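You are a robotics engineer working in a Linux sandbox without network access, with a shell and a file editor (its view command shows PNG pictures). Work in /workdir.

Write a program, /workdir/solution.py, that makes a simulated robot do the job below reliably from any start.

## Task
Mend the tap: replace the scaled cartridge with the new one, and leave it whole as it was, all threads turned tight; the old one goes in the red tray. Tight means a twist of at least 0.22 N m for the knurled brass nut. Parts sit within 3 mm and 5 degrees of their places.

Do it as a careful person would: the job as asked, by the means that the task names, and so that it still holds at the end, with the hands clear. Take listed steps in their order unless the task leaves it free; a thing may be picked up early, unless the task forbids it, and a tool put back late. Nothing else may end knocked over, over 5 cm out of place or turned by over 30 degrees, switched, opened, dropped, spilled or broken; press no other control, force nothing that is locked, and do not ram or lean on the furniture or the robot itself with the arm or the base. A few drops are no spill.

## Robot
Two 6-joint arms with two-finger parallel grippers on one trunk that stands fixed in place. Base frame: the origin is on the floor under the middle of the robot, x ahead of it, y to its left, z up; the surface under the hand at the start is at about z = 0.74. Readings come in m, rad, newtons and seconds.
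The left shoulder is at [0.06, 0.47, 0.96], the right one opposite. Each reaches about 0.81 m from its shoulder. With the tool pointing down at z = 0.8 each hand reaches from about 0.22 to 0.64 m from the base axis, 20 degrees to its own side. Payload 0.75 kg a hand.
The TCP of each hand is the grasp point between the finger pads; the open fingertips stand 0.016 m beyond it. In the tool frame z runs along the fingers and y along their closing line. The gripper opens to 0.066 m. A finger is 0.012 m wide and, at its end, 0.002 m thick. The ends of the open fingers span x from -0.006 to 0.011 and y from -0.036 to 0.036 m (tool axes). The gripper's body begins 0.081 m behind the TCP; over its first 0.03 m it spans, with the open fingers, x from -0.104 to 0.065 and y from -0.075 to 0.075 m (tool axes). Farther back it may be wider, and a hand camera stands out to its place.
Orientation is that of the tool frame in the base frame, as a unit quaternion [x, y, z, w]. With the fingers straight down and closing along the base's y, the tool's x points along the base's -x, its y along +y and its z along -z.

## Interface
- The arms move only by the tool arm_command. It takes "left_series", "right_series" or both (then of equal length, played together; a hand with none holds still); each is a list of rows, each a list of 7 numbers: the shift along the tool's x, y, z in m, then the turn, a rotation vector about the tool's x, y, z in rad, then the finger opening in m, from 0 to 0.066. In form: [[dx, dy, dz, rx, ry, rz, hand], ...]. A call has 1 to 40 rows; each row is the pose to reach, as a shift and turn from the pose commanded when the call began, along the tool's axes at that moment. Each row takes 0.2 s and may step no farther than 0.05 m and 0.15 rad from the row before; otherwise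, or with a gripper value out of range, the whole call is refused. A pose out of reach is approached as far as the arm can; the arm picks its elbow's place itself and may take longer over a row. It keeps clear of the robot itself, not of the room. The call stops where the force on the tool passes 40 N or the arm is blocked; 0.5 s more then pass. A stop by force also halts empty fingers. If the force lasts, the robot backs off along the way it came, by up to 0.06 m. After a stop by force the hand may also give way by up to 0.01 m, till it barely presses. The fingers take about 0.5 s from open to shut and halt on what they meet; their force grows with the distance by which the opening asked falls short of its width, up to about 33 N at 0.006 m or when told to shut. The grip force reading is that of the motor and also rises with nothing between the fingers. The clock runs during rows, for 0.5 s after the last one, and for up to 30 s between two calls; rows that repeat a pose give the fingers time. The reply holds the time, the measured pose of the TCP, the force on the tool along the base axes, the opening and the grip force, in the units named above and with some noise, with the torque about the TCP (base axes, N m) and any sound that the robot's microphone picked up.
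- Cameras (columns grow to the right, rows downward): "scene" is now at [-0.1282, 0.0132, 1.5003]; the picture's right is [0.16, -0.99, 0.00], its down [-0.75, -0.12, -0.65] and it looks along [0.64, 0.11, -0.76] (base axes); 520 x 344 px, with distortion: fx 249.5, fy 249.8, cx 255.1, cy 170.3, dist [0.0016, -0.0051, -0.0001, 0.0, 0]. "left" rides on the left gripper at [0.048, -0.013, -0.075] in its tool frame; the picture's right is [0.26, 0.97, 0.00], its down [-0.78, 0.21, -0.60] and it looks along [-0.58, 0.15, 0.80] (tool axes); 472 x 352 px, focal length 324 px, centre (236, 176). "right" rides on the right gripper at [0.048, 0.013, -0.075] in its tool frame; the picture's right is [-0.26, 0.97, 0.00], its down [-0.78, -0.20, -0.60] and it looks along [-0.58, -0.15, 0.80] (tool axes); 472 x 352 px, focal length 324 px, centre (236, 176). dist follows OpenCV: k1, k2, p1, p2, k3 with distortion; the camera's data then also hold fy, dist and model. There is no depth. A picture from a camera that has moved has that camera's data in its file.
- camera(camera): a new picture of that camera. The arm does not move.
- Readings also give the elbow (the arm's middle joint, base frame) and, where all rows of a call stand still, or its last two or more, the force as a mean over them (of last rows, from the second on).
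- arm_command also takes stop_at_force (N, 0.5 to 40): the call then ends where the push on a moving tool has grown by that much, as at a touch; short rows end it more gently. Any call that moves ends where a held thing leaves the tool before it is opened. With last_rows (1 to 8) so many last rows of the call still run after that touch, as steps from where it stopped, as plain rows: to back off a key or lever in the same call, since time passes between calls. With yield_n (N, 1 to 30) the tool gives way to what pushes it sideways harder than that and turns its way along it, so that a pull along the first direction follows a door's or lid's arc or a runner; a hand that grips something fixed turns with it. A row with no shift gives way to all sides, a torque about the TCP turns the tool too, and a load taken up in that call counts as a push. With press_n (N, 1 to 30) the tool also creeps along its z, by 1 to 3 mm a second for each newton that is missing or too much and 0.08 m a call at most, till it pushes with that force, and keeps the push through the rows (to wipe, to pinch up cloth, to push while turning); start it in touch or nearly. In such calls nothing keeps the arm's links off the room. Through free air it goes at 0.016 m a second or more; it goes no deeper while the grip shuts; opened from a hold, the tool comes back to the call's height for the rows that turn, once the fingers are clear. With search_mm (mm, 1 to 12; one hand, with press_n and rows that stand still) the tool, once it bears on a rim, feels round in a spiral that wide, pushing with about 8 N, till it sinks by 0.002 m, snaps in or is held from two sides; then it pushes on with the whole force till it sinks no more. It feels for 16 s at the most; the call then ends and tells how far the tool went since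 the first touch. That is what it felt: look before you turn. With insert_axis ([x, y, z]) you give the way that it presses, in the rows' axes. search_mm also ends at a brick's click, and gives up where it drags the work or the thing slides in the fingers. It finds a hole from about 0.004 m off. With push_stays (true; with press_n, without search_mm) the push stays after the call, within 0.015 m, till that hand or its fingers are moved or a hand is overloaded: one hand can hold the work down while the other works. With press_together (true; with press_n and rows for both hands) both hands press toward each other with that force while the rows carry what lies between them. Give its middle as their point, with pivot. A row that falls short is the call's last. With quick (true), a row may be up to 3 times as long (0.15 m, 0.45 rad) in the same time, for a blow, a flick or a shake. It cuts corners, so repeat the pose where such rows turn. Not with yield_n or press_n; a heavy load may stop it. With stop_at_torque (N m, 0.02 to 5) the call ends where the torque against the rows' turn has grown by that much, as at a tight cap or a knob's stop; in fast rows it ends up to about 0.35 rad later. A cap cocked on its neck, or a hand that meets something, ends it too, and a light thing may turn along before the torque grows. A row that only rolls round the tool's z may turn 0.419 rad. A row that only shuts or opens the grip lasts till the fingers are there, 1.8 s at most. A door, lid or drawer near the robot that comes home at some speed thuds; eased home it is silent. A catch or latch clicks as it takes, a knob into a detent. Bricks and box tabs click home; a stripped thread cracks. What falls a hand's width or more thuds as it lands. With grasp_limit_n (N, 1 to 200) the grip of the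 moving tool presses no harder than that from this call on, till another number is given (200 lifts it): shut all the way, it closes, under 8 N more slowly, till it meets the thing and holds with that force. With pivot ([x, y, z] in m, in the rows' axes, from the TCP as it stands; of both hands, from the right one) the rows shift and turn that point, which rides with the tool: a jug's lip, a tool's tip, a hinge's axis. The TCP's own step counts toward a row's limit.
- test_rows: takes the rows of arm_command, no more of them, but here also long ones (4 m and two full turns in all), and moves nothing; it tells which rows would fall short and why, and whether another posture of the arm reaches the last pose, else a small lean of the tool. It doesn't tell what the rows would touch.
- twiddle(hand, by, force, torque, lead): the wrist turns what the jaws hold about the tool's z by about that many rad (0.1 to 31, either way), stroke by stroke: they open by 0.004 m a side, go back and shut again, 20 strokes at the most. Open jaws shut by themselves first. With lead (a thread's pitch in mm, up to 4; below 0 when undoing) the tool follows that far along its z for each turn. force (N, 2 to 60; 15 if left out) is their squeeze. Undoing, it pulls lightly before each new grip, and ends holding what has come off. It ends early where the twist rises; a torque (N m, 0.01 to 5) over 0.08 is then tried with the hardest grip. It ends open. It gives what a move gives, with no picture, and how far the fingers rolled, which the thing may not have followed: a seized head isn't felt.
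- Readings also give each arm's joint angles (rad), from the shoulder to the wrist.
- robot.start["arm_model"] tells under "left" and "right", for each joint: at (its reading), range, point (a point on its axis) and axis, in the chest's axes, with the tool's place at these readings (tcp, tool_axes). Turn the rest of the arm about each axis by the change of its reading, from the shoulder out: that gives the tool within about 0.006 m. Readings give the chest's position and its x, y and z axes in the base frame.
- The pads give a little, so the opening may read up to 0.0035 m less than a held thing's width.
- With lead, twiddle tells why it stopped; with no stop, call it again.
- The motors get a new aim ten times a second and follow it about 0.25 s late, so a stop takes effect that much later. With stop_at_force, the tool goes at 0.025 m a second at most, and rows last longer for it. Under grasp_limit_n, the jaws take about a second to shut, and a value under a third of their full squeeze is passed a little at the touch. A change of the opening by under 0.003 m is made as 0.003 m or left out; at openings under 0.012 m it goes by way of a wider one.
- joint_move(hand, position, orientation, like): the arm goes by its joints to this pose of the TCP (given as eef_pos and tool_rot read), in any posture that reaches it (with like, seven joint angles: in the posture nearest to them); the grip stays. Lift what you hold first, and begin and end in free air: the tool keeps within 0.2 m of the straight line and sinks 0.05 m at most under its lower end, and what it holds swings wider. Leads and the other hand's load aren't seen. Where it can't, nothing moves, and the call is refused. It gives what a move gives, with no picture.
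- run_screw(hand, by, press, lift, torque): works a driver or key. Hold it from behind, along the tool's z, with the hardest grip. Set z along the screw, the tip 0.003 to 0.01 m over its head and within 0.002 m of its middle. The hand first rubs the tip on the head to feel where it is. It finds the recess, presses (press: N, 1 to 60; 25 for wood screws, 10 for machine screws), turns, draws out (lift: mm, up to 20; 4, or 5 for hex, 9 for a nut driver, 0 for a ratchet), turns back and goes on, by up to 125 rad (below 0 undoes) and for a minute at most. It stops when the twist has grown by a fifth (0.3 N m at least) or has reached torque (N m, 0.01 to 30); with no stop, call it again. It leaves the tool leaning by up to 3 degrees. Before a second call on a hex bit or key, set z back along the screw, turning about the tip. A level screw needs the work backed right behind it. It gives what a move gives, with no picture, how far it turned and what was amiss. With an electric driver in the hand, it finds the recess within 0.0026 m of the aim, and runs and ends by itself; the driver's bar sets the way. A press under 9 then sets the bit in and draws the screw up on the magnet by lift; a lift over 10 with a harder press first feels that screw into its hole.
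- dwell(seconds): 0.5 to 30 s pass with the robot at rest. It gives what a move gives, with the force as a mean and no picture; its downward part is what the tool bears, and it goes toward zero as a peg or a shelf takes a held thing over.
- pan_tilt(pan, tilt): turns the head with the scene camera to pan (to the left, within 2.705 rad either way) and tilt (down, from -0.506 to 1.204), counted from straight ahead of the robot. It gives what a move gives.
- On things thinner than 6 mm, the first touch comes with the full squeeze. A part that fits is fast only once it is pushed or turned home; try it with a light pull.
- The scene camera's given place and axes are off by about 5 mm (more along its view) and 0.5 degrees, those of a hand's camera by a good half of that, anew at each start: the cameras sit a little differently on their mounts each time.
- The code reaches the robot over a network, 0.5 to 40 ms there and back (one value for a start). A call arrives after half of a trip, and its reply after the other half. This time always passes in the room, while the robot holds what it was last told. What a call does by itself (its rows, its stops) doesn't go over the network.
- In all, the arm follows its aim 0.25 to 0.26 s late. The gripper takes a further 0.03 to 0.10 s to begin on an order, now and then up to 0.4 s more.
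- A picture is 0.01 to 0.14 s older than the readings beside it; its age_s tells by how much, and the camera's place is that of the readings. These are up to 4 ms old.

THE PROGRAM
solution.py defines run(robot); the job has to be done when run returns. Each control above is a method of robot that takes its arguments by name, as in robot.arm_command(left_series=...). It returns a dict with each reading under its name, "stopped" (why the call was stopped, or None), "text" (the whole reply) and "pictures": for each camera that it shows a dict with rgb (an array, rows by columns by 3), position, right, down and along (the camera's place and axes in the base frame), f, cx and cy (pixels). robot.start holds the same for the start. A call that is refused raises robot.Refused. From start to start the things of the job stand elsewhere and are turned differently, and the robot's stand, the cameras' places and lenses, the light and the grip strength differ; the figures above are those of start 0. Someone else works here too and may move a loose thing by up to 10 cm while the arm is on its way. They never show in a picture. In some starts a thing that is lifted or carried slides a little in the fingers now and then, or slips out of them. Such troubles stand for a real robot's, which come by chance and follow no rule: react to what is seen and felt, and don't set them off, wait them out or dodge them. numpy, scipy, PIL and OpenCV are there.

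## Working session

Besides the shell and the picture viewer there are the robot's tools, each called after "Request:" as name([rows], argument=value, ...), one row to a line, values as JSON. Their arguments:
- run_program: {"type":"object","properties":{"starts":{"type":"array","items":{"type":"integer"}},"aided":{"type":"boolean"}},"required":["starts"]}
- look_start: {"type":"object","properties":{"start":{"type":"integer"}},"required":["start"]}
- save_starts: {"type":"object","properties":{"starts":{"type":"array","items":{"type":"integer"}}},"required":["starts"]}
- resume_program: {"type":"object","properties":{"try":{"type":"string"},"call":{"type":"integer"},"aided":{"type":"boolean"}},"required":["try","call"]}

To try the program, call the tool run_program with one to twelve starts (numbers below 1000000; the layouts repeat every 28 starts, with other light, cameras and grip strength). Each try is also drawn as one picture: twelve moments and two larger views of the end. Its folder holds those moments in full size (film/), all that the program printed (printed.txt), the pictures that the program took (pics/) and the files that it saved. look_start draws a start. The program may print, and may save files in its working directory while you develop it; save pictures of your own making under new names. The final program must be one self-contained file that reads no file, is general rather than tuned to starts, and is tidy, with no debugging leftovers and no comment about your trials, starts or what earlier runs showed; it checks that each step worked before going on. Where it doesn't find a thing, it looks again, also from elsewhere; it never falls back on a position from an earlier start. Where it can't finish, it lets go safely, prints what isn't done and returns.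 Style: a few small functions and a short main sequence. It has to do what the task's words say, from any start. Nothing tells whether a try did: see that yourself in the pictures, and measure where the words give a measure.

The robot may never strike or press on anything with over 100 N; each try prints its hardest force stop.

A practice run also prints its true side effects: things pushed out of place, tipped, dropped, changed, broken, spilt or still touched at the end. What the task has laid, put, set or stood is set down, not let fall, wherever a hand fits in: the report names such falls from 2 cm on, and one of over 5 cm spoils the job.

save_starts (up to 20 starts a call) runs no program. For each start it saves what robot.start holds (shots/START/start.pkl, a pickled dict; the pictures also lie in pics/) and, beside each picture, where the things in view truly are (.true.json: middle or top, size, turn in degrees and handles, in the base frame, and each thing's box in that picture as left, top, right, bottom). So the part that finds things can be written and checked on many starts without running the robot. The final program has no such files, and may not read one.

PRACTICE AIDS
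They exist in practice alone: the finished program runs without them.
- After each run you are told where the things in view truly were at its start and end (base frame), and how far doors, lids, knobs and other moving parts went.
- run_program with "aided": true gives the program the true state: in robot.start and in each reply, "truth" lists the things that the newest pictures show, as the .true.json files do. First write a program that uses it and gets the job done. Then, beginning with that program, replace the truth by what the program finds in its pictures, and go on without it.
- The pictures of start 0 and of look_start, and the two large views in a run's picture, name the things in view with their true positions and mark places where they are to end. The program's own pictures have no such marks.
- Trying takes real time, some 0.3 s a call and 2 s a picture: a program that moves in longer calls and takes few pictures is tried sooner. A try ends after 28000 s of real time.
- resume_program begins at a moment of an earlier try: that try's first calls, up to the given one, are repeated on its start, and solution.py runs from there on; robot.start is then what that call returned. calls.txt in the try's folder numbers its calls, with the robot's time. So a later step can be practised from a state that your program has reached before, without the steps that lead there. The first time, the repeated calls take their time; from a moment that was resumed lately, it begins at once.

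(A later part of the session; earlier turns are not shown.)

```bash
cd /workdir && cat src/c_view.py src/d_parts.py
```

```text
# ---------------------------------------------------------------- pictures

def camera_pose(picture):
    axes = np.c_[picture['right'], picture['down'], picture['along']]
    return pose(picture['position'], Rotation.from_matrix(axes).as_matrix())


class View:
    """A picture with its camera's pose; the gain takes out the camera's colour cast."""

    def __init__(self, picture, gain=np.ones(3)):
        self.rgb = np.minimum(picture['rgb'] * gain, 255 * gain.min()).astype(np.float32)
        self.pose = camera_pose(picture)
        self.focal = np.array([picture['f'], picture.get('fy', picture['f'])])
        self.centre = np.array([picture['cx'], picture['cy']]) - 0.5
        self.dist = picture.get('dist', (0, 0))

    def project(self, points, camera=None):
        p = apply(inv(self.pose if camera is None else camera), points)
        xy = np.clip(p[..., :2] / np.maximum(p[..., 2:], 1e-3), -2, 2)
        r2 = (xy * xy).sum(-1, keepdims=True)
        return xy * (1 + self.dist[0] * r2 + self.dist[1] * r2 ** 2) * self.focal + self.centre

    def shows(self, points):
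        pixels = self.project(points)
        return ((pixels > 4) & (pixels < np.array(self.rgb.shape[1::-1]) - 5)).all(-1)

    def colours(self, pixels):
        """Colours at an array of pixels; black outside the picture."""
        flat = [pixels[..., 1], pixels[..., 0]]
        return np.stack([map_coordinates(self.rgb[..., k], flat, order=1) for k in range(3)], -1)


def level_grid(centre, half, cell, z):
    steps = np.arange(-round(half / cell), round(half / cell) + 1) * cell
    x, y = np.meshgrid(centre[0] + steps, centre[1] + steps, indexing='ij')
    return np.stack([x, y, np.full_like(x, z)], -1)


def hues(rgb):
    """Logarithms of red over blue and red over green, and the brightness."""
    log = np.log(rgb + 4)
    return log[..., 0] - log[..., 2], log[..., 0] - log[..., 1], rgb.mean(-1)


def white_balance(view, points):
    """The gain that gives the mat a set colour. It is the coolest wide thing among these points on the table."""
    rgb = view.colours(view.project(points[view.shows(points)]))
    warm = hues(rgb)[0]
    return [91, 99, 108] / np.median(rgb[warm <= np.percentile(warm, 35)], 0)


def is_mat(rgb, slack=1.0):
    warm, red, bright = hues(rgb)
    return (np.abs(warm + 0.14) < 0.16 * slack) & (np.abs(red + 0.07) < 0.09 * slack) & (bright > 45 / slack) & (bright < 160)


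def is_wood(rgb):
    warm, red, bright = hues(rgb)
    return (warm > 0.3) & (red > 0.06) & (red < 0.55) & (bright > 40)


def is_red(rgb):
    warm, red, bright = hues(rgb)
    return (red > 0.6) & (warm > 0.6) & (bright > 20)


def is_blue(rgb):
    warm, red, bright = hues(rgb)
    return (warm < -0.7) & (warm - red < -0.33) & (bright > 15)


def is_brass(rgb):
    warm, red, bright = hues(rgb)
    return (warm - red > 0.3) & (red < 0.5) & (bright > 20)


def is_pale(rgb):
    warm, red, bright = hues(rgb)
    return (warm > -0.15) & (warm - red < 0.4) & (red < 0.3)


def normals(view, points, outward, along):
    """Pixels of contour points and the contour's outward normals in the picture."""
    pixels = view.project(points)
    tangent = view.project(points + 1e-4 * along) - pixels
    normal = np.c_[tangent[:, 1], -tangent[:, 0]] / (norm(tangent)[:, None] + 1e-12)
    side = ((view.project(points + 1e-4 * outward) - pixels) * normal).sum(1)
    return pixels, normal * np.where(side < 0, -1, 1)[:, None]


def profiles(view, pixels, normal, span):
    """Colours across a contour, every half pixel from inside to outside."""
    steps = np.arange(-2 * span, 2 * span + 1) / 2
    return steps, view.colours(pixels[:, None] + normal[:, None] * steps[:, None])


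def peak_offsets(steps, strength):
    """Place of each row's highest peak, finer than the steps."""
    best = strength.argmax(1)
    near = np.abs(np.arange(len(steps)) - best[:, None]) <= 3
    weight = np.clip(strength - 0.4 * strength.max(1, keepdims=True), 0, None) * near + 1e-9 * near
    return weight @ steps / weight.sum(1)


# ---------------------------------------------------------------- the parts and their pose in a picture

SIGHT = np.geomspace(0.0007, 0.08, 16)                     # steps along a line of sight
STANDING = np.array([0.007, 0.007, 0.004, 0.004, 0.004, 0.08])   # how far a standing part may be from its guess
TILTED = np.array([0.005, 0.005, 0.004, 0.12, 0.12, 0.08])
IN_HAND = np.array([0.006, 0.001, 0.006, 0.01, 0.15, 0.05])      # and one in the fingers, along the tool's axes


class Part:
    """A turned part. Its frame is at its foot and lines up with the tap's frame when it is seated.

    Sizes are in mm: the heights of its seat and of the grip, its width in the fingers, its rims as
    (radius, height) from the foot up, straight edges by their ends, and spots as a point, a radius
    and 1 for red or -1 for blue. A ring on its top has a telling colour.
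    """

    def __init__(self, name, seat, grip, width, push, rims, colour, rods=(), spots=(), stem=(), travel=0):
        self.name, self.push, self.colour, self.keyed = name, push, colour[0], bool(spots)
        self.seat, self.grip, self.width = pose(seat / 1000 * UP), grip / 1000, width / 1000
        self.travel = travel / 1000
        self.profile = np.array([*rims, *stem]) / 1000
        self.radius, self.height = self.profile.max(0)
        self.wall = self.profile[self.profile[:, 0] > self.radius - 0.0005, 1].max()
        self.middle = rims[-1][1] / 2000 * UP
        self.spots = [(np.array(point) / 1000, size / 1000, sign) for point, size, sign in spots]
        self.top = np.array([turn(a) @ [colour[1], 0, colour[2]] for a in np.arange(12) * np.pi / 6]) / 1000
        edges = [(turn(a) @ [r, 0, z], turn(a)[:, 1]) for r, z in rims for a in np.arange(40) * np.pi / 20]
        self.round = len(edges)
        for p, q in np.array(rods):
            shares = np.linspace(0.15, 0.85, 4 + int(norm(q - p) / 5))
            edges += [(p + share * (q - p), (q - p) / norm(q - p)) for share in shares]
        self.points, self.along = np.moveaxis(np.array(edges), 1, 0) / [[[1000]], [[1]]]
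        self.pose, self.known = self.seat, True

    def span(self, T):
        """Its width in the fingers when it is taken from pose T: a fallen part is held by its body."""
        return 2 * self.radius if tipped(T) else self.width

    def gripped(self):
        """Its pose once the fingers have shut on it."""
        return self.pose if tipped(self.pose) else upright(self.pose @ pose(self.grip * UP)) @ pose(-self.grip * UP)

    def resting(self, place, R):
        """Its pose with orientation R, with its middle over a place and its lowest point at that height."""
        return pose(place - np.r_[(R @ self.middle)[:2], (self.points @ R[2]).min()], R)

    def above(self, T):
        """How high it is at pose T over its seat, the board or the table."""
        middle = apply(T, self.middle)
        if norm(middle[:2]) < 0.035:
            return middle[2] - apply(self.seat, self.middle)[2]
        return apply(T, self.points[:self.round])[:, 2].min() - BOARD[2] * (np.abs(middle) < BOARD)[:2].all()

    def sees(self, eye, points):
        """Which of its points the part does not itself hide from an eye in its frame."""
        ray = points[:, None] + (eye - points)[:, None] / norm(eye - points)[:, None, None] * SIGHT[:, None]
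        radius = np.interp(ray[..., 2], self.profile[:, 1], self.profile[:, 0], left=0, right=0)
        return (norm(ray[..., :2]) > radius - 0.0001).all(1)

    def edges(self, view, T, rims_only=False):
        """The points of its edges that are in view at pose T, and the edges' directions there."""
        eye = apply(inv(T), view.pose[:3, 3])
        count = self.round if rims_only or tipped(T) else None
        points, along = self.points[:count], self.along[:count]
        if tipped(T):
            flanks = bearing(eye) + np.arccos(min(1, self.radius / norm(eye[:2]))) * np.array([-1, 1])
            outline = [turn(a) @ [self.radius, 0, z * self.wall] for a in flanks for z in np.linspace(0.1, 0.9, 12)]
            points, along = np.r_[points, outline], np.r_[along, [UP] * len(outline)]
        seen = self.sees(eye, points) & view.shows(apply(T, points))
        return points[seen], along[seen]


def cartridge(name, colour, rims):
    top = [turn(k * np.pi / 2) @ [4.2, 4.2, 67.5] for k in range(5)]
    rods = [*zip(top, top[1:]), *[(p, p * [1, 1, 0.72]) for p in top[:4]]]
    rims = [(17.3, 0), *rims, (17.4, 39), (12.3, 39.5), (12.4, 46.5)]
    return Part(name, 60, 61, 7.8, 20, rims, (colour, 15, 39), rods, [((-18.8, 0, 18), 3, 1)], [(4.2, 48), (4.2, 68)])


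def make_parts():
    handle = [((-26, y, 21.5), (-89, y, 22.5)) for y in (-10, 10)] + [((-90.5, -9, 22.5), (-90.5, 9, 22.5))]
    dots = [((-12, 4, 23.5), 2.4, 1), ((-12, -4, 23.5), 2.4, -1)]
    return (Part('lever', 113, 13, 46.8, 24, [(23.9, 0), (23.9, 21), (21.9, 23.4)], (is_pale, 17, 23), handle, dots),
            Part('shroud', 70, 24, 51, 24, [(26, 0), (26, 35), (24.1, 39), (14.1, 41)], (is_pale, 19, 40)),
            Part('nut', 73.5, 18, 45.6, 10, [(22.8, 0), (22.9, 29.9), (22, 31), (12.9, 31.1)], (is_brass, 17.5, 31), travel=4),
            cartridge('old cartridge', is_pale, []),
            cartridge('new cartridge', is_blue, [(17.4, 8.7)]))


@functools.lru_cache(maxsize=8)
def edge_field(view, blur):
    """Per pixel, how clear an edge is and twice the angle of its normal, as a complex number."""
    log = cv2.GaussianBlur(np.log(view.rgb + 20), (0, 0), 0.8)
    slope = cv2.Sobel(log, -1, 1, 0, scale=1 / 8) + 1j * cv2.Sobel(log, -1, 0, 1, scale=1 / 8)
    field = (slope * slope).sum(-1)
    field /= np.abs(field) + 0.03 ** 2
    return cv2.GaussianBlur(field.real, (0, 0), blur) + 1j * cv2.GaussianBlur(field.imag, (0, 0), blur)


def edge_scores(view, blur, edges, poses):
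    """For each pose, the mean strength of the picture's edges along those of the model."""
    points, along = (e @ poses[:, :3, :3].transpose(0, 2, 1) for e in edges)
    points += poses[:, None, :3, 3]
    pixels = view.project(points)
    way = (view.project(points + 1e-4 * along) - pixels) @ [1, 1j] + 1e-12
    inside = view.shows(points)
    column, row = np.moveaxis(np.round(pixels).astype(int), -1, 0) * inside
    strength = -(edge_field(view, blur)[row, column] * np.conj(way) / way).real
    return (strength * inside).sum(1) / max(len(edges[0]), 50)


def nudged(guess, frame, steps):
    """Copies of a pose, each shifted and turned by one row of steps along the axes of a frame."""
    moves = np.tile(np.eye(4), (len(steps), 1, 1))
    moves[:, :3, :3], moves[:, :3, 3] = Rotation.from_rotvec(steps[:, 3:]).as_matrix(), steps[:, :3]
    return frame @ moves @ inv(frame) @ guess


def tints(view, points, sign):
    """How red (sign 1) or blue (-1) the picture is at some points."""
    log = np.log(view.colours(view.project(points)) + 20)
    return log[..., 1 - sign] - log[..., 1]


def part_marks(view, part, T, span):
    """Points of the part, with the pixels and normals of the edges and spots that the picture shows near them."""
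    points, along = part.edges(view, T)
    pixels, normal = normals(view, apply(T, points), UP, along @ T[:3, :3].T)
    steps, rgb = profiles(view, pixels, normal, span + 1)
    strength = norm(rgb[:, 3:] - rgb[:, :-3]) / (rgb.mean((1, 2))[:, None] + 20)
    steps = (steps[3:] + steps[:-3]) / 2
    found = pixels + normal * peak_offsets(steps, strength * (1 - 0.4 * (steps / span) ** 2))[:, None]
    seen = strength.max(1) > 0.1
    rows = list(zip(points[seen], found[seen], normal[seen]))
    for point, size, sign in () if tipped(T) else part.spots:
        patch = apply(T, point) + level_grid((0, 0), 1.6 * size, size / 8, 0) @ view.pose[:3, :3].T
        tint = tints(view, patch, sign)
        weight = np.clip(tint - (tint.max() + np.percentile(tint, 30)) / 2, 0, None) + 1e-9
        if tint.max() > 0.3 and part.sees(apply(inv(T), view.pose[:3, 3]), point[None])[0]:
            middle = (view.project(patch) * weight[..., None]).sum((0, 1)) / weight.sum()
            rows += [(point, middle, n) for n in 2 * np.eye(2)]
    return [np.array([row[k] for row in rows]).reshape(-1, n) for k, n in enumerate((3, 2, 2))]


def fit_part(view, part, guess, spread, frame=None):
    """The part's pose near a guess, within a spread along the axes of a frame, and how clearly it is seen."""
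    def misfit(x):
        T = nudged(guess, frame, x[None])[0]
        return np.r_[x / spread, ((view.project(apply(T, points)) - pixels) * normal).sum(1)]

    frame = pose(apply(guess, part.middle)) if frame is None else frame
    random, steps = np.random.default_rng(0), np.zeros((1, 6))
    for blur, share, keep in ((3, 1, 24), (1.6, 0.25, 8), (0.8, 0.08, 1)):
        steps = np.repeat(steps, 1200 // len(steps), 0) + share * random.uniform(-1, 1, (1200, 6)) * spread
        steps = steps[np.argsort(-edge_scores(view, blur, part.edges(view, guess), nudged(guess, frame, steps)))[:keep]]
    for span in (3, 2, 2):
        points, pixels, normal = part_marks(view, part, nudged(guess, frame, steps)[0], span)
        steps[0] = least_squares(misfit, steps[0], x_scale=spread, loss='soft_l1', f_scale=0.4, max_nfev=6).x
    poses = nudged(guess, frame, steps)
    return poses[0], edge_scores(view, 0.5, part.edges(view, poses[0]), poses)[0] * (part.above(poses[0]) > -0.008)


def agreed(views, part, guess):
    """The best fit near a guess, and the mean score in the three pictures that show it best."""
    fits = sorted((fit_part(view, part, guess, STANDING) for view in views), key=lambda fit: -fit[1])[:3]
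    return fits[0][0], np.mean([score for _, score in fits])


def spun(view, part, T):
    """The pose turned about its axis so that the part's spots match, and whether they do."""
    poses = nudged(T, T, np.outer(np.radians(np.arange(0, 360, 3)), [0, 0, 0, 0, 0, 1]))
    match = np.ones(len(poses))
    for point, _, sign in part.spots:
        points = poses[:, :3, :3] @ point + T[:3, 3]
        seen = part.sees(apply(inv(T), view.pose[:3, 3]), apply(inv(T), points))
        match = np.minimum(match, tints(view, points, sign) * seen)
    match = sum(np.roll(match, k) for k in range(-2, 3)) / 5
    return poses[match.argmax()], match.max() > 0.25 or tipped(T)


def ways_to_rest(part, places):
    """Orientations in which the part can have come to rest, each with the places of its foot."""
    standing = upright(part.pose)[:3, :3]
    ways = [standing] + [pitch(np.pi)] * (part.name in ('nut', 'shroud'))
    ways += [turn(a) @ pitch(np.pi / 2) for a in np.arange(36) * np.pi / 18 if part.name != 'lever']
    rests = [(R, places + part.resting(np.zeros(3), R)[:3, 3]) for R in ways]
    column = np.vstack([level_grid((0, 0), 0.004, 0.004, z).reshape(-1, 3) for z in np.arange(0, 0.03, 0.003)])
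    leans = [standing] + [rot(turn(k * np.pi / 4) @ [lean, 0, 0]) @ standing for lean in (0.2, 0.4, 0.65) for k in range(8)]
    near_tap = norm(part.pose[:2, 3]) < 0.08
    return rests + [(R, part.seat[:3, 3] + column + part.middle - R @ part.middle) for R in leans if near_tap]


def scan(view, part, places):
    """The best pose of the part at one of these places or on the tap, its score, and whether its turn is known."""
    guesses, best = [], (None, 0, False)
    for R, feet in ways_to_rest(part, places):
        ring = R @ part.middle + part.top * [1, 1, 0] if tipped(R) else part.top @ R.T
        feet = feet[view.shows(feet + R @ part.middle)]
        feet = feet[part.colour(view.colours(view.project(feet[:, None] + ring))).mean(1) > 0.4]
        if len(feet):
            edges = part.edges(view, pose(view.pose[:3, 3] + 0.25 * view.pose[:3, 2], R), rims_only=True)
            scores = edge_scores(view, 1.5, edges, nudged(pose(R=R), np.eye(4), np.c_[feet, 0 * feet]))
            for _ in range(2):
                guesses.append((scores.max(), pose(feet[scores.argmax()], R)))
                scores[norm(feet - feet[scores.argmax()]) < 0.02] = -1
    guesses.sort(key=lambda guess: -guess[0])
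    for kind in range(3):
        for T in [T for _, T in guesses if tipped(T) == kind][:4]:
            T, sure = spun(view, part, fit_part(view, part, spun(view, part, T)[0], TILTED if on_tap(T) else STANDING)[0])
            T, score = fit_part(view, part, T, STANDING / 2)
            if part.above(T) < (0.035 if on_tap(T) else 0.012):
                best = max(best, (T, score - 0.04 * bool(kind), sure), key=lambda found: found[1])
    return best
```

```bash
cd /workdir && cat src/e_calib.py src/f_bench.py
```

```text
# ---------------------------------------------------------------- finding the tap, calibrating on it

TABLE = 0.74
BOARD = np.array([0.05, 0.075, 0.009])                     # half depth, half width, height
FINGERS = np.array([[[0.0168, -0.0051], [0.0095, 0.0149], [-0.0011, 0.0154], [-0.0027, -0.0046]],
                    [[0.0159, -0.0060], [0.0096, 0.0140], [-0.0005, 0.0140], [-0.0047, -0.0060]]])   # x, z


def find_board(view):
    """Rough pose of the tap in the base frame: a wooden rectangle of its size with mat all round."""
    cell = 0.004
    grid = level_grid((0.42, 0), 0.5, cell, TABLE + 0.005)
    rgb = view.colours(view.project(grid))
    wood, mat = is_wood(rgb).astype(np.float32), is_mat(rgb).astype(np.float32)
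    best = (0, None)
    for yaw in np.radians(np.arange(-80, 81, 2.5)):
        x, y, _ = np.moveaxis(np.abs(level_grid((0, 0), 0.13, cell, 0) @ turn(yaw)), -1, 0)
        outside = np.maximum(x - BOARD[0], y - BOARD[1])
        wings, around = (outside < 0) & (y > 0.025), (outside > 0.009) & (outside < 0.025) & (y > 0.025)
        score = (cv2.filter2D(wood, -1, (wings / wings.sum()).astype(np.float32))
                 * cv2.filter2D(mat - wood, -1, (around / around.sum()).astype(np.float32)))
        if score.max() > best[0]:
            best = (score.max(), pose([*grid.reshape(-1, 3)[score.argmax(), :2], TABLE], turn(yaw)))
    return best[1] if best[0] > 0.5 else None


def board_outline(camera):
    """Points on the board's silhouette, with their outward and along directions."""
    rows = []
    for outward in np.array([[1, 0, 0], [0, 1, 0], [-1, 0, 0], [0, -1, 0.0]]):
        along = np.cross(UP, outward)
        middle = outward * BOARD
        if (camera[:3, 3] - middle) @ outward < 0:
            middle[2] = BOARD[2]
        rows += [(middle + t * along * BOARD, outward, along) for t in np.linspace(-0.9, 0.9, 24)]
    return np.moveaxis(np.array(rows), 1, 0)


def board_edges(view, span):
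    """Model points, and the pixels and normals where wood truly meets mat near them."""
    points, outward, along = board_outline(view.pose)
    pixels, normal = normals(view, points, outward, along)
    steps, rgb = profiles(view, pixels, normal, span + 3)
    warmth = rgb[..., 0] - rgb[..., 2]
    border = is_wood(rgb[:, :-12]) & is_mat(rgb[:, 12:], 1.7)
    strength = (warmth[:, 4:-8] - warmth[:, 8:-4]) * border
    seen = strength.max(1) > 15
    found = pixels + normal * peak_offsets(steps[6:-6], strength)[:, None]
    return points[seen], found[seen], normal[seen]


def finger_edges(arm, views, span):
    """Points on the outline of the open fingertips (tool frame), and where the pictures show them."""
    rows = []
    for y in (-OPEN / 2, OPEN / 2):
        corners = np.insert(FINGERS[int(y * arm.mount[1, 3] < 0)], 1, y, axis=1)
        for p, q, outward in zip(corners, corners[1:], ([1, 0, 0], [0, 0, 1], [-1, 0, 0])):
            rows += [(p + t * (q - p), outward, (q - p) / norm(q - p)) for t in np.linspace(0.15, 0.85, 6)]
    points, outward, along = np.moveaxis(np.array(rows, float), 1, 0)
    view = copy.copy(views[0])
    view.rgb, view.pose = np.mean([v.rgb for v in views], 0), arm.mount
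    pixels, normal = normals(view, points, outward, along)
    steps, rgb = profiles(view, pixels, normal, span + 1)
    bright = np.log(rgb.mean(-1) + 10)
    strength = bright[:, 4:] - bright[:, :-4]
    seen = strength.max(1) > 0.25
    return points[seen], (pixels + normal * peak_offsets(steps[2:-2], strength)[:, None])[seen], normal[seen]


def lever_marks(view, lever):
    T, score = fit_part(view, lever, lever.seat, STANDING / 2)
    points, pixels, normal = (marks[:None if score > 0.4 else 0] for marks in part_marks(view, lever, T, 2))
    return apply(lever.seat, points), pixels, 0.7 * normal


def fit_model(arm, views, spans, lever=None):
    """Fit joint offsets, camera mount and tap pose so that all views agree with the tap's known shape."""
    base = arm.base

    def take(x):
        arm.offsets = x[:6]
        arm.mount = arm.given_mount @ pose(x[6:9], rot(x[9:12]))
        arm.base = pose(x[12:15], turn(x[15])) @ base
        for view in views:
            view.pose = arm.true_pose(view.q) @ arm.mount

    def misfit(x):
        take(x)
        errors = [((view.project(points) - pixels) * normal).sum(1)
                  for view, (points, pixels, normal) in zip(views, marks)]
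        return np.concatenate([((views[0].project(tips[0], arm.mount) - tips[1]) * tips[2]).sum(1)] + errors)

    def cost(x, span):
        """Edges that lie far off count for little, and all count for less while they are sought far afield."""
        errors = misfit(x) / max(0.5, span / 8)
        return np.r_[x / spread, np.sign(errors) * np.sqrt(np.log1p(errors ** 2) * min(1, 3 / span))]

    spread = np.repeat([0.02, 0.01, 0.04, 0.003, 0.005, 0.02, 0.1], [1, 2, 3, 3, 3, 3, 1])
    mount = inv(arm.given_mount) @ arm.mount
    x = np.r_[arm.offsets, mount[:3, 3], rotvec(mount[:3, :3]), np.zeros(4)]
    take(x)
    on_lever = [lever_marks(view, lever) for view in views if lever]
    for span in spans:
        tips = finger_edges(arm, views, min(span, 20))
        marks = [board_edges(view, span) for view in views]
        if lever:
            marks = [[np.r_[a, b] for a, b in zip(*both)] for both in zip(marks, on_lever)]
        x = least_squares(cost, x, x_scale=spread, max_nfev=20, args=[span]).x
        errors = np.abs(misfit(x)[len(tips[0]):])
    return (errors < 1).sum() / len(views), np.median(errors) if len(errors) else np.inf


def view_pose(arm, target, yaw, distance, tip=0.0):
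    """A hand pose that has the target between its fingers in the picture, leant back till it is in reach."""
    R, camera = hand_rot(yaw, tip), arm.mount[:3, 3]
    return arm.leant(pose(target + R @ camera * (distance / norm(camera) - 1), R), target)


def calibrate(arm, lever):
    """Look at the tap from several sides and fit the arm's model to the pictures."""
    def look_from(height, side, distance, tip):
        T = view_pose(arm, height * UP, bearing(-arm.shoulder) + side + (0, 0.6, -0.6, 1.0)[attempt], distance, tip)
        if arm.reaches(T) and T[2, 3] > 0.165:
            arm.go(T, rest=2) if views else arm.travel(T)
            if not views:
                arm.gain = arm.gain * white_balance(arm.look(), level_grid((-0.02, 0), 0.16, 0.008, 0))
            views.append(arm.look())

    given = arm.offsets, arm.mount, arm.base
    arm.set_grip(OPEN)
    for attempt in range(4):
        views, (arm.offsets, arm.mount, arm.base) = [], given
        for far in ((0, 0.33, -0.15), (-1.3, 0.3, -0.2), (-0.3, 0.25, -0.35), (1.3, 0.29, -0.25)):
            look_from(0.04, *far)
            if views:
                fit_model(arm, views, (48, 24, 12, 6)[min(len(views), 3) - 1:])
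        for side in (2.2, 0.7, -0.7, -2.2) if on_tap(lever.pose) else ():
            look_from(0.13, side, 0.145, 0)
        if len(views) > 2:
            fit_model(arm, views, (8, 4, 2))
            edges, error = fit_model(arm, views, (3, 2), lever if on_tap(lever.pose) else None)
            arm.robot.note('calib', arm.side, views, edges, error, arm.offsets, inv(arm.given_mount) @ arm.mount, arm.base)  # DEV
            print('calib', arm.side, len(views), edges, error, np.degrees(arm.offsets).round(2), (inv(arm.given_mount) @ arm.mount)[:3, 3].round(4), inv(arm.base)[:3, 3].round(4))  # DEV
            arm.calibrated = edges > 25 and error < 0.45 + 0.1 * attempt
            if arm.calibrated:
                return
    raise Failed(f'the {arm.side} hand camera cannot be matched to the tap')


# ---------------------------------------------------------------- the table: what stands where, and where there is room

CELL, HALF = 0.004, 0.48
GRID = level_grid((0, 0), HALF, CELL, 0)
BODY = [(0, 0, 0.027, 0.08)]                                                      # posts: x, y, radius, height
SPOUT = [(x, 0, 0.015, 0.063) for x in np.linspace(-0.03, -0.089, 6)]
PLINTH = [(0, y, 0.062, BOARD[2]) for y in (-0.025, 0.025)]
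TRAY_RADIUS, TRAY_FLOOR, TRAY_RIM = 0.078, 0.004, 0.025
SIDES = (0, 0.6, -0.6, 1.3, -1.3, 2.1, -2.1, 2.7, -2.7)                           # rolls of the hand to try


def closed(mask, size):
    """A mask with the gaps filled that are narrower than size."""
    return distance_transform_edt(distance_transform_edt(~mask) * CELL <= size / 2) * CELL > size / 2


def bare(rgb):
    return closed(is_mat(cv2.GaussianBlur(rgb, (0, 0), 0.7)), 0.01)


def cells(layer, points):
    """The values of a layer over GRID at some points."""
    index = np.clip(np.round((points[..., :2] + HALF) / CELL).astype(int), 0, len(GRID) - 1)
    return layer[index[..., 0], index[..., 1]]


def blobs(mask):
    """The cells of each patch in a mask over GRID, the largest first."""
    count, labels = cv2.connectedComponents(mask.astype(np.uint8))
    return sorted((GRID[labels == k] for k in range(1, count)), key=len, reverse=True)


def part_posts(part, T):
    """Upright cylinders that cover the part at pose T."""
    if tipped(T):
        return np.array([[*apply(T, part.middle)[:2], 0.045, 0.055]])
    if part.name == 'lever':
        posts = [(0, 0, 0.024, 0.025)] + [(x, 0, 0.012, 0.025) for x in np.linspace(-0.03, -0.082, 4)]
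    else:
        posts = [(0, 0, part.radius + 0.002, min(part.height, 0.048)), (0, 0, 0.006, part.height)]
    return np.array([(*apply(T, [x, y, 0])[:2], r, T[2, 3] + z) for x, y, r, z in posts])


def hand_points(width):
    """Points on the fingers and on the underside of the gripper, in the tool's frame."""
    sections = ((0.016, 0.011, 0.003), (0, 0.015, 0.011), (-0.025, 0.024, 0.026), (-0.05, 0.03, 0.04))
    fingers = [(x, side * (opening(width) / 2 + y), z) for z, front, thick in sections
               for x in (-0.006, front) for y in (0, thick) for side in (-1, 1)]
    body = [(x, y, -0.081) for x in np.linspace(-0.104, 0.065, 8) for y in np.linspace(-0.075, 0.075, 7)]
    return np.array(fingers + body)


def beside(points, posts):
    """How far each point lies to the side of the nearest post."""
    return (norm(points[:, None, :2] - posts[:, :2]) - posts[:, 2]).min(1)


def clearance(points, posts):
    sideways = norm(points[:, None, :2] - posts[:, :2]) - posts[:, 2]
    return np.maximum(sideways, points[:, None, 2] - posts[:, 3]).min()


class Bench:
    """The arms, the parts and the table, in the tap's frame: its origin is on the table under the tap's axis."""

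    def __init__(self, robot):
        self.robot, self.parts = robot, make_parts()
        self.arms = [Arm(robot, side) for side in ('left', 'right')]
        self.frame, self.gain = np.eye(4), np.ones(3)
        self.parts[-1].pose, self.parts[-1].known = pose([-0.1, 0, 0]), False

    def picture(self, pan=0.0, tilt=0.95):
        if norm(np.array(self.robot.dwell(seconds=0.5)['head pan, tilt']) - (pan, tilt)) > 0.03:
            self.robot.pan_tilt(pan=pan, tilt=tilt)
            self.robot.dwell(seconds=1)
        view = View(self.robot.camera(camera='scene')['pictures']['scene'], self.gain)
        view.pose = self.frame @ view.pose
        return view

    def set_up(self):
        """Find the tap, take the nearer arm for it, and map the table."""
        for arm in self.arms:
            arm.jump(arm.joints_for(arm.rest))
        self.gain = white_balance(self.picture(), level_grid((0.42, 0), 0.16, 0.008, TABLE))
        for pan in (0, 0.3, -0.3):
            view = self.picture(pan)
            tap = find_board(view)
            if tap is not None:
                break
        else:
            raise Failed('the tap is not to be seen')
        for arm in self.arms:
            arm.base = inv(tap)
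        self.main, self.helper = sorted(self.arms, key=lambda arm: norm(arm.shoulder[:2]))
        self.arm = self.main
        calibrate(self.main, self.parts[0])
        self.helper.base = self.main.base
        self.frame = pose(R=self.arm.base[:3, :3]) @ pose(-tap[:3, 3])
        view.pose = self.frame @ view.pose
        self.map_table(view)

    def map_table(self, view):
        """Take the mat's extent and the leaflet from a picture with no arm in the way."""
        rgb = view.colours(view.project(GRID))
        warm, _, bright = hues(rgb)
        mat = bare(rgb)
        paper = closed(~mat & (bright > 105) & (warm < 0.4) & (GRID[..., 0] > 0.03), 0.04)
        depth = distance_transform_edt(~closed(~paper, 0.07))[::5, ::5] * CELL
        inside = (depth > 0) & (depth < 0.13)
        self.leaflet = np.c_[GRID[::5, ::5][inside, :2], np.full(inside.sum(), 0.015), 2 * depth[inside] + 0.01]
        outline = cv2.convexHull(cv2.findNonZero(np.uint8(~closed(~mat, 0.06))))
        self.table = cv2.fillConvexPoly(np.zeros(mat.shape, np.uint8), outline, 1) > 0
        self.survey(view)

    def take_arm(self, arm):
        """Let one arm work, with the other out of its way."""
        if arm is not self.arm:
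            self.arm.travel(self.arm.rest)
            self.arm = arm
        if not arm.calibrated:
            calibrate(arm, self.parts[0])
        return arm

    def survey(self, view=None):
        """Bring the free room, the tray and the place of a loose new cartridge up to date."""
        view, new = view or self.picture(), self.parts[-1]
        self.room = distance_transform_edt(bare(view.colours(view.project(GRID))) & self.table) * CELL
        rgb = view.colours(view.project(GRID + 0.02 * UP))
        red = blobs(is_red(rgb) & self.table)
        self.tray = None
        if red and len(red[0]) * CELL ** 2 > 0.005:
            self.tray = np.r_[cv2.minAreaRect(red[0][:, :2].astype(np.float32))[0], TRAY_FLOOR]
        blue = blobs(is_blue(rgb) & self.table & (np.abs(GRID[..., 1]) < 0.37))
        if blue and not (new.known and on_tap(new.pose)) and self.arm.part is not new:
            if not new.known or norm(blue[0].mean(0) - new.pose[:3, 3]) > 0.025:
                new.pose, new.known = pose(blue[0].mean(0)), False
        self.robot.note('survey', self.room < 0.001, self.tray, new.pose)  # DEV

    def find_tray(self):
        for pan in (0, 0.3, -0.3):
            self.survey(self.picture(pan))
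            if self.tray is not None:
                return
        raise Failed('the red tray is not to be seen')

    def arm_for(self, position):
        """The main arm, unless the place is far from it and nearer to the other one."""
        main, helper = (arm.distance(position) for arm in (self.main, self.helper))
        return self.helper if main > max(0.61, helper) and norm(position[:2]) > 0.03 else self.main

    def in_tray(self, points):
        return self.tray is not None and norm(points[..., :2] - self.tray[:2]) < 0.045

    def others(self, but):
        return np.vstack([BODY, self.leaflet, *[part_posts(part, part.pose) for part in self.parts if part is not but]])

    def posts(self, but):
        """Upright cylinders that cover all that a hand could run into on its way to a part."""
        tray = [] if self.tray is None or self.in_tray(but.pose[:3, 3]) else [(*self.tray[:2], TRAY_RADIUS, TRAY_RIM)]
        return np.vstack([SPOUT + PLINTH + tray, self.others(but)])

    def places(self, part, middle):
        """Points on the mat, the board or the tray's floor where a part could be, around a given one."""
        places = GRID[self.table & (norm(GRID[..., :2] - middle[:2]) < 0.16)]
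        places[:, 2] = BOARD[2] * (np.abs(places) < BOARD).all(1) + TRAY_FLOOR * self.in_tray(places)
        return places[beside(places, self.others(part)) > 0.01]


def facing(arm, part, place, grasp, side=0.0, quarters=0):
    """The held part's pose at a place, tipped by some quarter turns, with the hand pointing away from its shoulder."""
    lean = np.arctan2(-grasp[2, 0], -grasp[2, 2]) + quarters * np.pi / 2
    return part.resting(place, hand_rot(bearing(place - arm.shoulder) + side, lean) @ grasp[:3, :3].T)


def grasps(part, start, most_lean):
    """Hand poses in the part's frame that hold it, each with a cost. Those that can raise a fallen part cost least."""
    if tipped(start):
        for lean in (0.9, -0.65, 0, 0.4):
            for yaw in bearing(start[:3, 2]) + np.arange(0, 6.2, np.pi if tipped(start) == 1 else np.pi / 8):
                R = hand_rot(yaw, lean)
                grasp = inv(start) @ pose(apply(start, part.middle) - 0.008 * R[:, 2], R)
                yield grasp, 2.0 * (np.arccos(-grasp[2, 2]) > tipped(start) * np.pi / 2 - 0.6) + 0.2 * abs(lean)
        return
    yaws = {'lever': [0, 0.5, -0.5, np.pi, 2.64, -2.64]}.get(part.name, np.arange(16) * np.pi / 8)
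    for lean in np.arange(0, most_lean, 0.05):
        for yaw in yaws[::4] if 'cartridge' in part.name else yaws:
            R = hand_rot(yaw, lean)
            yield pose((part.grip + 0.005 * np.sin(lean)) * UP - 0.006 * R[:, 2], R), 2 * lean + 0.1 * (yaw != 0)


def effort(arm, T):
    """How awkward a hand pose is; infinite if it, or the way up from it, is out of reach."""
    if not arm.reaches(T) or not arm.reaches(raised(T, HOVER)):
        return np.inf
    return 0.02 * arm.roll_of(T) ** 2 + 20 * max(0, arm.stretch(T) - 0.575)


def most_lean(part, start, goal):
    """Parts go on and off the tap with the hand nearly upright; elsewhere it may lean to reach them."""
    if on_tap(start) or goal is not None and on_tap(goal):
        return 0.46 if 'cartridge' in part.name else 0.26
    return 0.91 if 'cartridge' in part.name else 0.41


def plan_grasp(bench, part, start, goal=None, keyed=True, limit=np.inf):
    """The best arm and grasp to take the part from start to goal, and its pose there. None if there are none."""
    posts, hand, best = bench.posts(part), hand_points(part.span(start)), (limit, None)
    at_tap = on_tap(start) or goal is not None and on_tap(goal)
    for arm in [bench.main] if at_tap else [bench.main, bench.helper]:
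        for grasp, cost in grasps(part, start, most_lean(part, start, goal)):
            cost += 1.1 * (arm is bench.helper)
            if cost < best[0] and (cost := cost + effort(arm, start @ grasp)) < best[0]:
                room = clearance(apply(start @ grasp, hand), posts)
                cost += 60 * max(0, 0.012 - room) + 3 * (room < 0.001) if room > -0.006 else np.inf
                ends = [goal] if keyed or goal is None else [goal, facing(arm, part, goal[:3, 3], grasp)]
                for k, end in enumerate(ends):
                    total = cost + 0.15 * k + (0 if end is None else effort(arm, end @ grasp))
                    best = min(best, (total, (arm, grasp, end)), key=lambda option: option[0])
    return best[1]


def free_spots(bench, arm, margin):
    """Poses on the bare mat for the held part, as nearly upright as the grasp allows.

    Those come first that are near the tap, roomy, easy to reach and well away from the table's edge.
    """
    part, grasp, posts = arm.part, inv(arm.hold), bench.posts(arm.part)
    lean = np.arctan2(-grasp[2, 0], -grasp[2, 2])
    quarters = next(k for k in (0, 1, -1, 2, -2) if -0.75 < lean + k * np.pi / 2 < 1.02)
    places, hand = GRID[::3, ::3].reshape(-1, 3), hand_points(arm.width)
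    room, out = np.minimum(cells(bench.room, places), beside(places, posts)), arm.distance(places)
    shared = np.maximum(*[other.distance(places) for other in bench.arms]) < 0.63
    cost = norm(places) - 4 * np.minimum(room, 0.065) + 2 * np.maximum(0, np.abs(out - 0.44) - 0.08) + 0.05 * shared
    cost -= part.height / part.radius * np.minimum(cells(distance_transform_edt(bench.table), places) * CELL, 0.13)
    for k in np.argsort(cost):
        for side in SIDES if room[k] > part.radius + 0.008 and 0.27 < out[k] < 0.75 else ():
            spot = facing(arm, part, places[k], grasp, side, quarters)
            if effort(arm, spot @ grasp) < np.inf:
                points, own = apply(spot @ grasp, hand), part_posts(part, spot)
                low = points[(points[:, 2] < 0.06) & cells(bench.table, points) & (beside(points, posts) > 0.03)]
                if ((cells(bench.room, own) - own[:, 2]).min() > 0.6 * margin
                        and cells(bench.room, low).min(initial=1) > 0.2 * margin
                        and min(clearance(points, posts), beside(own, posts).min() - part.radius) > margin):
                    yield spot


def plan_spot(bench, arm, wishes):
    """The handiest free spot that meets one of the wishes, taken in their order, or else any. None if there is none."""
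    raisable = lambda spot: not tipped(spot) or plan_grasp(bench, arm.part, spot, limit=1.9)
    for wish in (*wishes, raisable, lambda spot: True):
        for margin in (0.025, 0.012):
            for spot in free_spots(bench, arm, margin):
                if wish(spot):
                    return spot
```

```bash
cd /workdir && cat src/g_skills.py; cat exp3.py mk.py final.py ed.py
```

```text
# ---------------------------------------------------------------- finding, taking and placing a part

STAND_OFF = 0.045                                          # the hand looks at a part from this far back
CLEAR = 0.48                                               # score of a part that is clearly seen
TRIM = np.repeat([0.012, 0.06], 3)


def see(arm, part):
    """Correct the pose of a standing part by a picture from where the hand is. False if it is not there."""
    view = arm.look()
    fits = [fit_part(view, part, part.pose, spread) for spread in (STANDING, TILTED)]
    T, score = fits[int(fits[1][1] > fits[0][1] + 0.04)]
    arm.robot.seen('see', arm, part, view, part.pose, T, score)  # DEV
    if score > CLEAR:
        part.pose = T
    return score > CLEAR


def see_in_hand(arm):
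    """Correct the pose of the part in the fingers by a picture; it may have slid or swung. False if it is not seen."""
    view, hand, part = arm.look(), arm.pose, arm.part
    frame = pose(hand[:3, 3] + 0.006 * hand[:3, 2], hand_rot(hand_yaw(hand)))
    fits = [fit_part(view, part, hand @ arm.hold, IN_HAND * share, frame) for share in (0.15, 1, 2.5)]
    if max(score for _, score in fits) < CLEAR:
        swings = np.outer(np.r_[-5:0, 1:6], [0, 0, 0, 0, 0.33, 0]) + [0, 0, 0.006, 0, 0, 0]
        fits += [fit_part(view, part, T, IN_HAND * 1.8, frame) for T in nudged(hand @ arm.hold, frame, swings)]
    T, score = fits[np.argmax([score - 0.05 * min(k, 3) for k, (_, score) in enumerate(fits)])]
    arm.robot.seen(f'hand {[round(float(f[1]), 2) for f in fits]}', arm, part, view, hand @ arm.hold, T, score)  # DEV
    if score > 0.8 * CLEAR:
        arm.hold = inv(hand) @ T
    return score > 0.8 * CLEAR


def search(bench, part, target):
    """Look for a part near a place and on the tap, from several sides; one that is not plain must show from three."""
    arm = bench.take_arm(bench.arm_for(target))
    arm.set_grip(OPEN)
    views, guesses = [], []
    for side in (0, 2.0, -2.0, 1.0, -1.0):
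        T = view_pose(arm, target + 0.02 * UP, bearing(target - arm.shoulder) + side, 0.28)
        if arm.reaches(T) and clearance(apply(T, hand_points(OPEN)), bench.posts(part)) > 0.015:
            arm.travel(T)
            views.append(arm.look())
            T, score, sure = scan(views[-1], part, bench.places(part, target))
            arm.robot.seen(f'scan {sure}', arm, part, views[-1], part.pose, T, score)  # DEV
            if score > CLEAR + 0.2 and sure and not tipped(T):
                part.pose, part.known = T, True
                return
            if score > CLEAR and sure:
                guesses += [T] + [T @ pose(2 * part.middle, pitch(np.pi))] * bool(tipped(T))
    T, score = max((agreed(views, part, T) for T in guesses), key=lambda fit: fit[1], default=(None, 0))
    print('agreed', score, T)  # DEV
    if score > CLEAR + 0.04:
        part.pose, part.known = T, True


def locate(bench, part):
    """Make sure that the part's pose is known: look where it was last, and then farther afield."""
    if not part.known:
        bench.survey()
    last = part.pose[:3, 3] * [1, 1, 0]
    for target in last + [(0, 0, 0), (0, 0.17, 0), (0, -0.17, 0), (0.14, 0, 0), (-0.12, 0, 0), (0, 0.32, 0), (0, -0.32, 0)]:
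        if not part.known and cells(bench.table, target):
            search(bench, part, target)
    if not part.known:
        raise Failed(f'the {part.name} is not to be found')


def slide(arm, T, heights):
    """Step the hand through heights above pose T, trimming the aim so that no load pushes it off that line.

    After each step it yields the height asked for and the height reached.
    """
    trim = np.zeros(6)
    for height in heights:
        arm.follow([moved(shifted(T, height * UP), trim)])
        error = gap(arm.pose, T)
        trim = np.clip(trim + 0.5 * error * [1, 1, 0, 1, 1, 1], -TRIM, TRIM)
        st(arm, f'  slide {height * 1000:.0f} trim{(trim[:2] * 1000).round(1)}', T)  # DEV
        yield height, -error[2]


def shut_on(arm, part, T):
    """Bring the open fingers to pose T and shut them on the part."""
    steps = slide(arm, T, [0] * 4)
    while norm(gap(arm.pose, T)[:3] * [1, 1, 0.5]) > 0.0014 and next(steps, None):
        pass
    arm.hold_still()
    arm.set_grip(0)
    st(arm, 'shut')  # DEV
    if abs(arm.width - part.span(part.pose)) > 0.003:
        raise Lost
    arm.part, arm.hold, arm.held_width = part, inv(arm.pose) @ part.pose, arm.width
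    arm.hold[1, 3] = 0


def take(arm, part, grasp):
    """Go down on the part, looking on the way, and shut the fingers on it."""
    def target():
        if not see(arm, part):
            raise Lost
        return part.gripped() @ grasp

    arm.set_grip(opening(part.span(part.pose)))
    arm.travel(arm.leant(backed(part.gripped() @ grasp, STAND_OFF)))
    T = target()
    arm.go(arm.leant(shifted(T, 0.022 * UP)), step=0.008)
    if any(reached > asked + 0.009 for asked, reached in slide(arm, T, (0.014, 0.006, 0))):
        raise Lost
    T = target()
    shut_on(arm, part, T)
    return T


def clear_spout(arm):
    """Slide a part that stands close by the spout out from under it."""
    middle = apply(arm.pose @ arm.hold, arm.part.middle)
    away = (middle - [np.clip(middle[0], SPOUT[-1][0], 0), 0, 0]) * [1, 1, 0]
    lack = SPOUT[-1][2] + arm.part.radius + 0.014 - norm(away)
    if lack > 0 and middle[2] < 0.05:
        arm.go(shifted(arm.pose, away / norm(away) * lack + 0.002 * UP), step=0.004)


def lift(arm):
    """Draw the part straight up. As long as it binds, circle the hand under a slowly growing pull."""
    start, height, lead = arm.pose, 0, 0.009
    for _ in range(16):
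        T = shifted(start, (height + lead) * UP)
        arm.circle(T, 0.008) if lead > 0.01 else arm.follow([T])
        gain = arm.pose[2, 3] - start[2, 3] - height
        st(arm, f'  slide {(height + lead) * 1000:.0f} lift', start)  # DEV
        height, lead = height + gain, min(lead + 0.004 * (gain < 0.003), 0.029)
        if height > (0.026 if start[2, 3] > 0.08 else 0.012):
            arm.go(raised(shifted(start, height * UP), HOVER), step=0.008)
            return
    raise Lost


def lower(arm, goal, force):
    """Lower the held part onto a pose till it snaps in or bears with this force; how far above it it stays."""
    T = goal @ inv(arm.hold)
    before = arm.pose[2, 3] - T[2, 3]
    heights = np.r_[np.arange(before - 0.008, 0.016, -0.008), np.arange(min(before - 0.003, 0.013), -0.035, -0.003)]
    for asked, reached in slide(arm, T, heights):
        if (arm.heard('snap') or arm.reply['stopped'] or reached - asked > 0.0014 * force + 0.006
                or arm.force[2] > force + 6 * (before - reached > 0.001)):
            break
        before = reached
    return reached


def leave(arm, part):
    """Open the fingers, draw back and look. False if the part is not where it was let go."""
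    arm.let_go()
    arm.go(arm.leant(backed(arm.pose, STAND_OFF)), step=0.012)
    part.known = see(arm, part)
    arm.hover(arm.pose)
    return part.known


def set_down(arm, goal):
    """Put the held part on the table or in the tray. False if it is still held."""
    part = arm.part
    arm.hover(goal @ inv(arm.hold))
    hold, seen = arm.hold, see_in_hand(arm)
    T = goal @ inv(arm.hold)
    if norm(gap(hold, arm.hold)[3:]) > 0.25 or not arm.reaches(T):
        return False
    arm.go(shifted(T, (0.022 if seen else 0.06) * UP), step=0.015)
    if lower(arm, goal, 8) > 0.009 and seen:
        lift(arm)
        return False
    part.pose = shifted(goal, gap(T, arm.pose)[:3])
    leave(arm, part)
    return True


def put_aside(bench, *wishes):
    """Set the held part down on the mat; if no room shows, the arm may be hiding it."""
    for _ in range(4):
        bench.survey()
        spot = plan_spot(bench, bench.arm, wishes)
        if spot is None:
            bench.arm.travel(bench.arm.rest)
        elif set_down(bench.arm, spot):
            return
    raise Failed(f'the {bench.arm.part.name} cannot be set down')


def pick_up(bench, part, goal=None, keyed=True):
    """Lift the part with a grasp that also serves at the goal if there is one; returns the pose to put it in."""
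    plan = plan_grasp(bench, part, part.gripped(), goal, keyed) or plan_grasp(bench, part, part.gripped())
    if plan is None:
        raise Failed(f'the {part.name} is out of reach')
    arm, grasp, end = plan
    take(bench.take_arm(arm), part, grasp)
    clear_spout(arm)
    lift(arm)
    return end


def find(bench, part):
    """Make sure that the part's pose is known; if it has fallen over, raise it by quarter turns."""
    locate(bench, part)
    if tipped(part.pose):
        pick_up(bench, part)
        put_aside(bench)
        part.known = False
        raise Lost


# ---------------------------------------------------------------- the steps of the job

def put_at_hand(bench, part):
    """Stand the held part where the main arm can take it to the tap, or at least reach it."""
    near = lambda spot, distance: bench.main.distance(spot[:3, 3]) < distance
    put_aside(bench, lambda spot: near(spot, 0.56) and plan_grasp(bench, part, spot, part.seat, part.keyed),
              lambda spot: near(spot, 0.64))


def take_off(bench, part):
    """Lift a part off the tap and stand it on the mat."""
    find(bench, part)
    if on_tap(part.pose):
        pick_up(bench, part)
        put_at_hand(bench, part)
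    return part.known and not on_tap(part.pose)


def in_tray(bench, part):
    bench.find_tray()
    return part.known and bench.in_tray(apply(part.pose, part.middle))


def discard(bench, part):
    """Stand the old cartridge in the red tray."""
    def target():
        inward = (bench.arm.shoulder - bench.tray) * [1, 1, 0]
        return bench.tray + inward / norm(inward) * np.clip(norm(inward) - 0.68, 0, 0.012)

    locate(bench, part)
    if in_tray(bench, part):
        return True
    find(bench, part)
    pick_up(bench, part, pose(target()), False)
    arm = bench.arm
    for _ in range(3):
        goal = facing(arm, part, target(), inv(arm.hold))
        if effort(arm, goal @ inv(arm.hold)) < np.inf:
            arm.hover(goal @ inv(arm.hold))
            bench.find_tray()
            if norm(target() - goal[:3, 3]) < 0.012 and set_down(arm, goal):
                return in_tray(bench, part)
    onward = lambda limit: lambda spot: plan_grasp(bench, part, spot, pose(target()), False, limit)
    put_aside(bench, onward(1.5), onward(np.inf))
    return False


def check_tray(bench, part):
    """With the hands clear, see that the old cartridge still stands in the tray."""
    bench.arm.travel(bench.arm.rest)
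    view = bench.picture()
    part.known &= part.colour(view.colours(view.project(apply(part.pose, part.top)))).mean() > 0.4
    print('check tray', part.colour(view.colours(view.project(apply(part.pose, part.top)))).mean())  # DEV
    return discard(bench, part)


def insert(arm, part, end):
    """Push the held part home on the tap. False if it does not go in."""
    arm.hover(end @ inv(arm.hold))
    if not see_in_hand(arm):
        return False
    T = end @ inv(arm.hold)
    if effort(arm, T) == np.inf or T[2, 2] > -0.96:
        return False
    arm.go(raised(T, HOVER + 0.012), raised(T, HOVER + 0.003), step=0.008)
    for radius in (0.003, 0.005):
        above = lower(arm, end, 10)
        if above < 0.0025:
            break
        arm.circle(shifted(T, (above - 0.004) * UP), radius)
        st(arm, 'wiggle', T)  # DEV
    if arm.heard('snap') or lower(arm, end, part.push if above < 0.025 else 10) < 0.005:
        return True
    lift(arm)
    return False


def put_on(bench, part):
    """Put a part in its place on the tap; the nut is only laid on its thread."""
    find(bench, part)
    end = pick_up(bench, part, shifted(part.seat, part.travel * UP), part.keyed)
    if end is None or not insert(bench.arm, part, end):
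        put_at_hand(bench, part)
        return False
    part.pose = end
    return leave(bench.arm, part) and seated(part, part.travel)


def seated(part, height=0.0):
    return part.pose[2, 2] > np.cos(0.06) and norm(part.pose[:3, 3] - part.seat[:3, 3] - height * UP) < 0.003


STROKE = 2.6                                               # the wrist rolls this far to either side


def grip_nut(arm, nut, side):
    """Take the nut with the hand upright and the wrist at one end of its stroke."""
    nut.pose = pose(nut.pose[2, 3] * UP)
    T = nut.pose @ pose((nut.grip + 0.006) * UP, hand_rot(bearing(-arm.shoulder) + side * STROKE))
    return take(arm, nut, inv(nut.pose) @ arm.leant(T, apply(nut.pose, nut.grip * UP)))


def grip_again(arm, nut, T):
    arm.let_go()
    arm.roll(arm.joints_for(T)[5] - arm.aim[5], 0.3)
    shut_on(arm, nut, T)


def unscrew(bench, nut):
    """Turn the nut until a light pull lifts it."""
    find(bench, nut)
    if not on_tap(nut.pose):
        return True
    arm = bench.take_arm(bench.main)
    T = grip_nut(arm, nut, -1)
    for stroke in range(8):
        arm.roll(-0.3, 0.05)
        st(arm, 'break')  # DEV
        arm.roll(0.3 - 2 * STROKE, 0.2)
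        st(arm, 'stroke')  # DEV
        if stroke >= 3:
            held = arm.pose
            arm.go(shifted(held, 0.012 * UP), step=0.004)
            st(arm, 'pull', held)  # DEV
            free = arm.pose[2, 3] - held[2, 3] > 0.006
            arm.go(shifted(held, -0.002 * UP), step=0.004)
            st(arm, 'back', held)  # DEV
            if free:
                nut.pose = shifted(nut.seat, nut.travel * UP)
                return leave(arm, nut)
        grip_again(arm, nut, T)
    raise Failed('the nut does not come off')


def tighten(bench, nut):
    """Screw the nut down, pressing lightly, and tighten it in small steps."""
    find(bench, nut)
    if not on_tap(nut.pose):
        persist(bench, put_on, nut)
    arm = bench.take_arm(bench.main)
    T = grip_nut(arm, nut, 1)
    for stroke in range(8):
        arm.hold_still(0.004)
        st(arm, 'press', T)  # DEV
        free = arm.roll(2 * STROKE, 0.1 if stroke < 2 else 0.06, stop_at_torque=0.22)
        st(arm, 'stroke', T)  # DEV
        if not free:
            break
        grip_again(arm, nut, shifted(T, -0.001 * min(stroke + 1, 4) * UP))
    for _ in range(20):
        arm.roll(0.012, 0.1)
        st(arm, 'tight', T)  # DEV
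        if arm.torque[2] > 0.42:
            break
    twist = arm.torque[2]
    nut.pose = nut.seat
    if leave(arm, nut) and seated(nut):
        return twist > 0.3
    persist(bench, unscrew, nut)
    persist(bench, put_on, nut)
    return False


def persist(bench, step, part):
    """Do a step until it has checked out, looking for the part anew whenever it is lost."""
    for _ in range(8):
        print('STEP', step.__name__, part.name)  # DEV
        try:
            if step(bench, part):
                return
        except Lost:
            arm = bench.arm
            st(arm, 'LOST')  # DEV
            bench.robot.cp(f'lost{bench.robot.n}', bench)  # DEV
            if arm.part:
                part.pose = upright(arm.pose @ arm.hold)
            part.known = False
            arm.let_go()
            arm.hover(arm.pose)
    raise Failed('it went wrong each time')


def steps_of(bench):
    lever, shroud, nut, old, new = bench.parts
    return [(take_off, lever), (take_off, shroud), (unscrew, nut), (take_off, nut), (discard, old),
            (put_on, new), (put_on, nut), (tighten, nut), (put_on, shroud), (put_on, lever), (check_tray, old)]


def withdraw(bench):
    """Put back whatever is still held where it came from, and move the hand clear."""
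    arm = bench.arm
    with contextlib.suppress(Lost):
        if arm.part and arm.pose[2, 3] > HOVER - 0.01:
            arm.hover(arm.part.pose @ inv(arm.hold))
            lower(arm, arm.part.pose, 10)
    arm.let_go()
    arm.travel(arm.rest)


def run(robot):
    bench = Bench(robot)
    steps = steps_of(bench)
    try:
        bench.set_up()
        while steps:
            persist(bench, *steps[0])
            steps.pop(0)
        print('The tap is mended and the old cartridge is in the tray.')
    except (Failed, robot.Refused) as trouble:
        print(f'Stopped: {trouble}. Not done:', ', '.join(f'{step.__name__}({part.name})' for step, part in steps))
        withdraw(bench)
def main(robot):
    if RESUME[0]:
        bench=robot.resume(); TAP[0]=bench.TAP
    else:
        bench=Bench(robot); bench.set_up(); bench.k=0
        true_part(robot,bench.parts[0]); bench.TAP=TAP[0]
    try:
        for k,(step,part) in enumerate(steps_of(bench)):
            if k<bench.k: continue
            bench.k=k; robot.cp(f's{k}',bench)
            persist(bench,step,part)
        print('ALL DONE')
    except Failed as e:
        print('FAILED',e); withdraw(bench)
    bench.arm.travel(bench.arm.rest)
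    bench.picture()
    print('SUM',[l.split(None,1)[1].strip() for l in open('log.txt') if l.startswith('STEP')].__len__(),'steps',sum('wiggle' in l for l in open('log.txt')),'wiggles')
import sys,glob,pickle,base64
exp=sys.argv[1]
src=''.join(open(f).read() for f in sorted(glob.glob('/workdir/src/*.py')))
res=(0,'')
if len(sys.argv)>2:
    n,b=pickle.load(open(f'/workdir/runs/{sys.argv[2]}/cps.pkl','rb'))[sys.argv[3]]
    res=(n,base64.b64encode(b).decode()); print('resume',sys.argv[2],'call',n,len(b))
out=src+f'\nRESUME={res!r}\n'+open('/workdir/devlog.py').read()+open(exp).read()
compile(out,'solution.py','exec')
open('/workdir/solution.py','w').write(out)
import glob
src=''.join(open(f).read().rstrip('\n')+'\n\n\n' for f in sorted(glob.glob('/workdir/src/*.py')))
out=''.join(l for l in src.splitlines(True) if '# DEV' not in l).rstrip('\n')+'\n'
compile(out,'solution.py','exec'); open('/workdir/solution.py','w').write(out); print(len(out.splitlines()),'lines; longest',max(map(len,out.splitlines())))
import os; os.chdir('/workdir')
def sub(f,a,b,n=1):
    f=f if os.path.exists(f) else 'src/'+[g for g in os.listdir('src') if g.startswith(f)][0]
    s=open(f).read(); assert a in s,(f,a); open(f,'w').write(s.replace(a,b) if n==0 else s.replace(a,b,n))
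```

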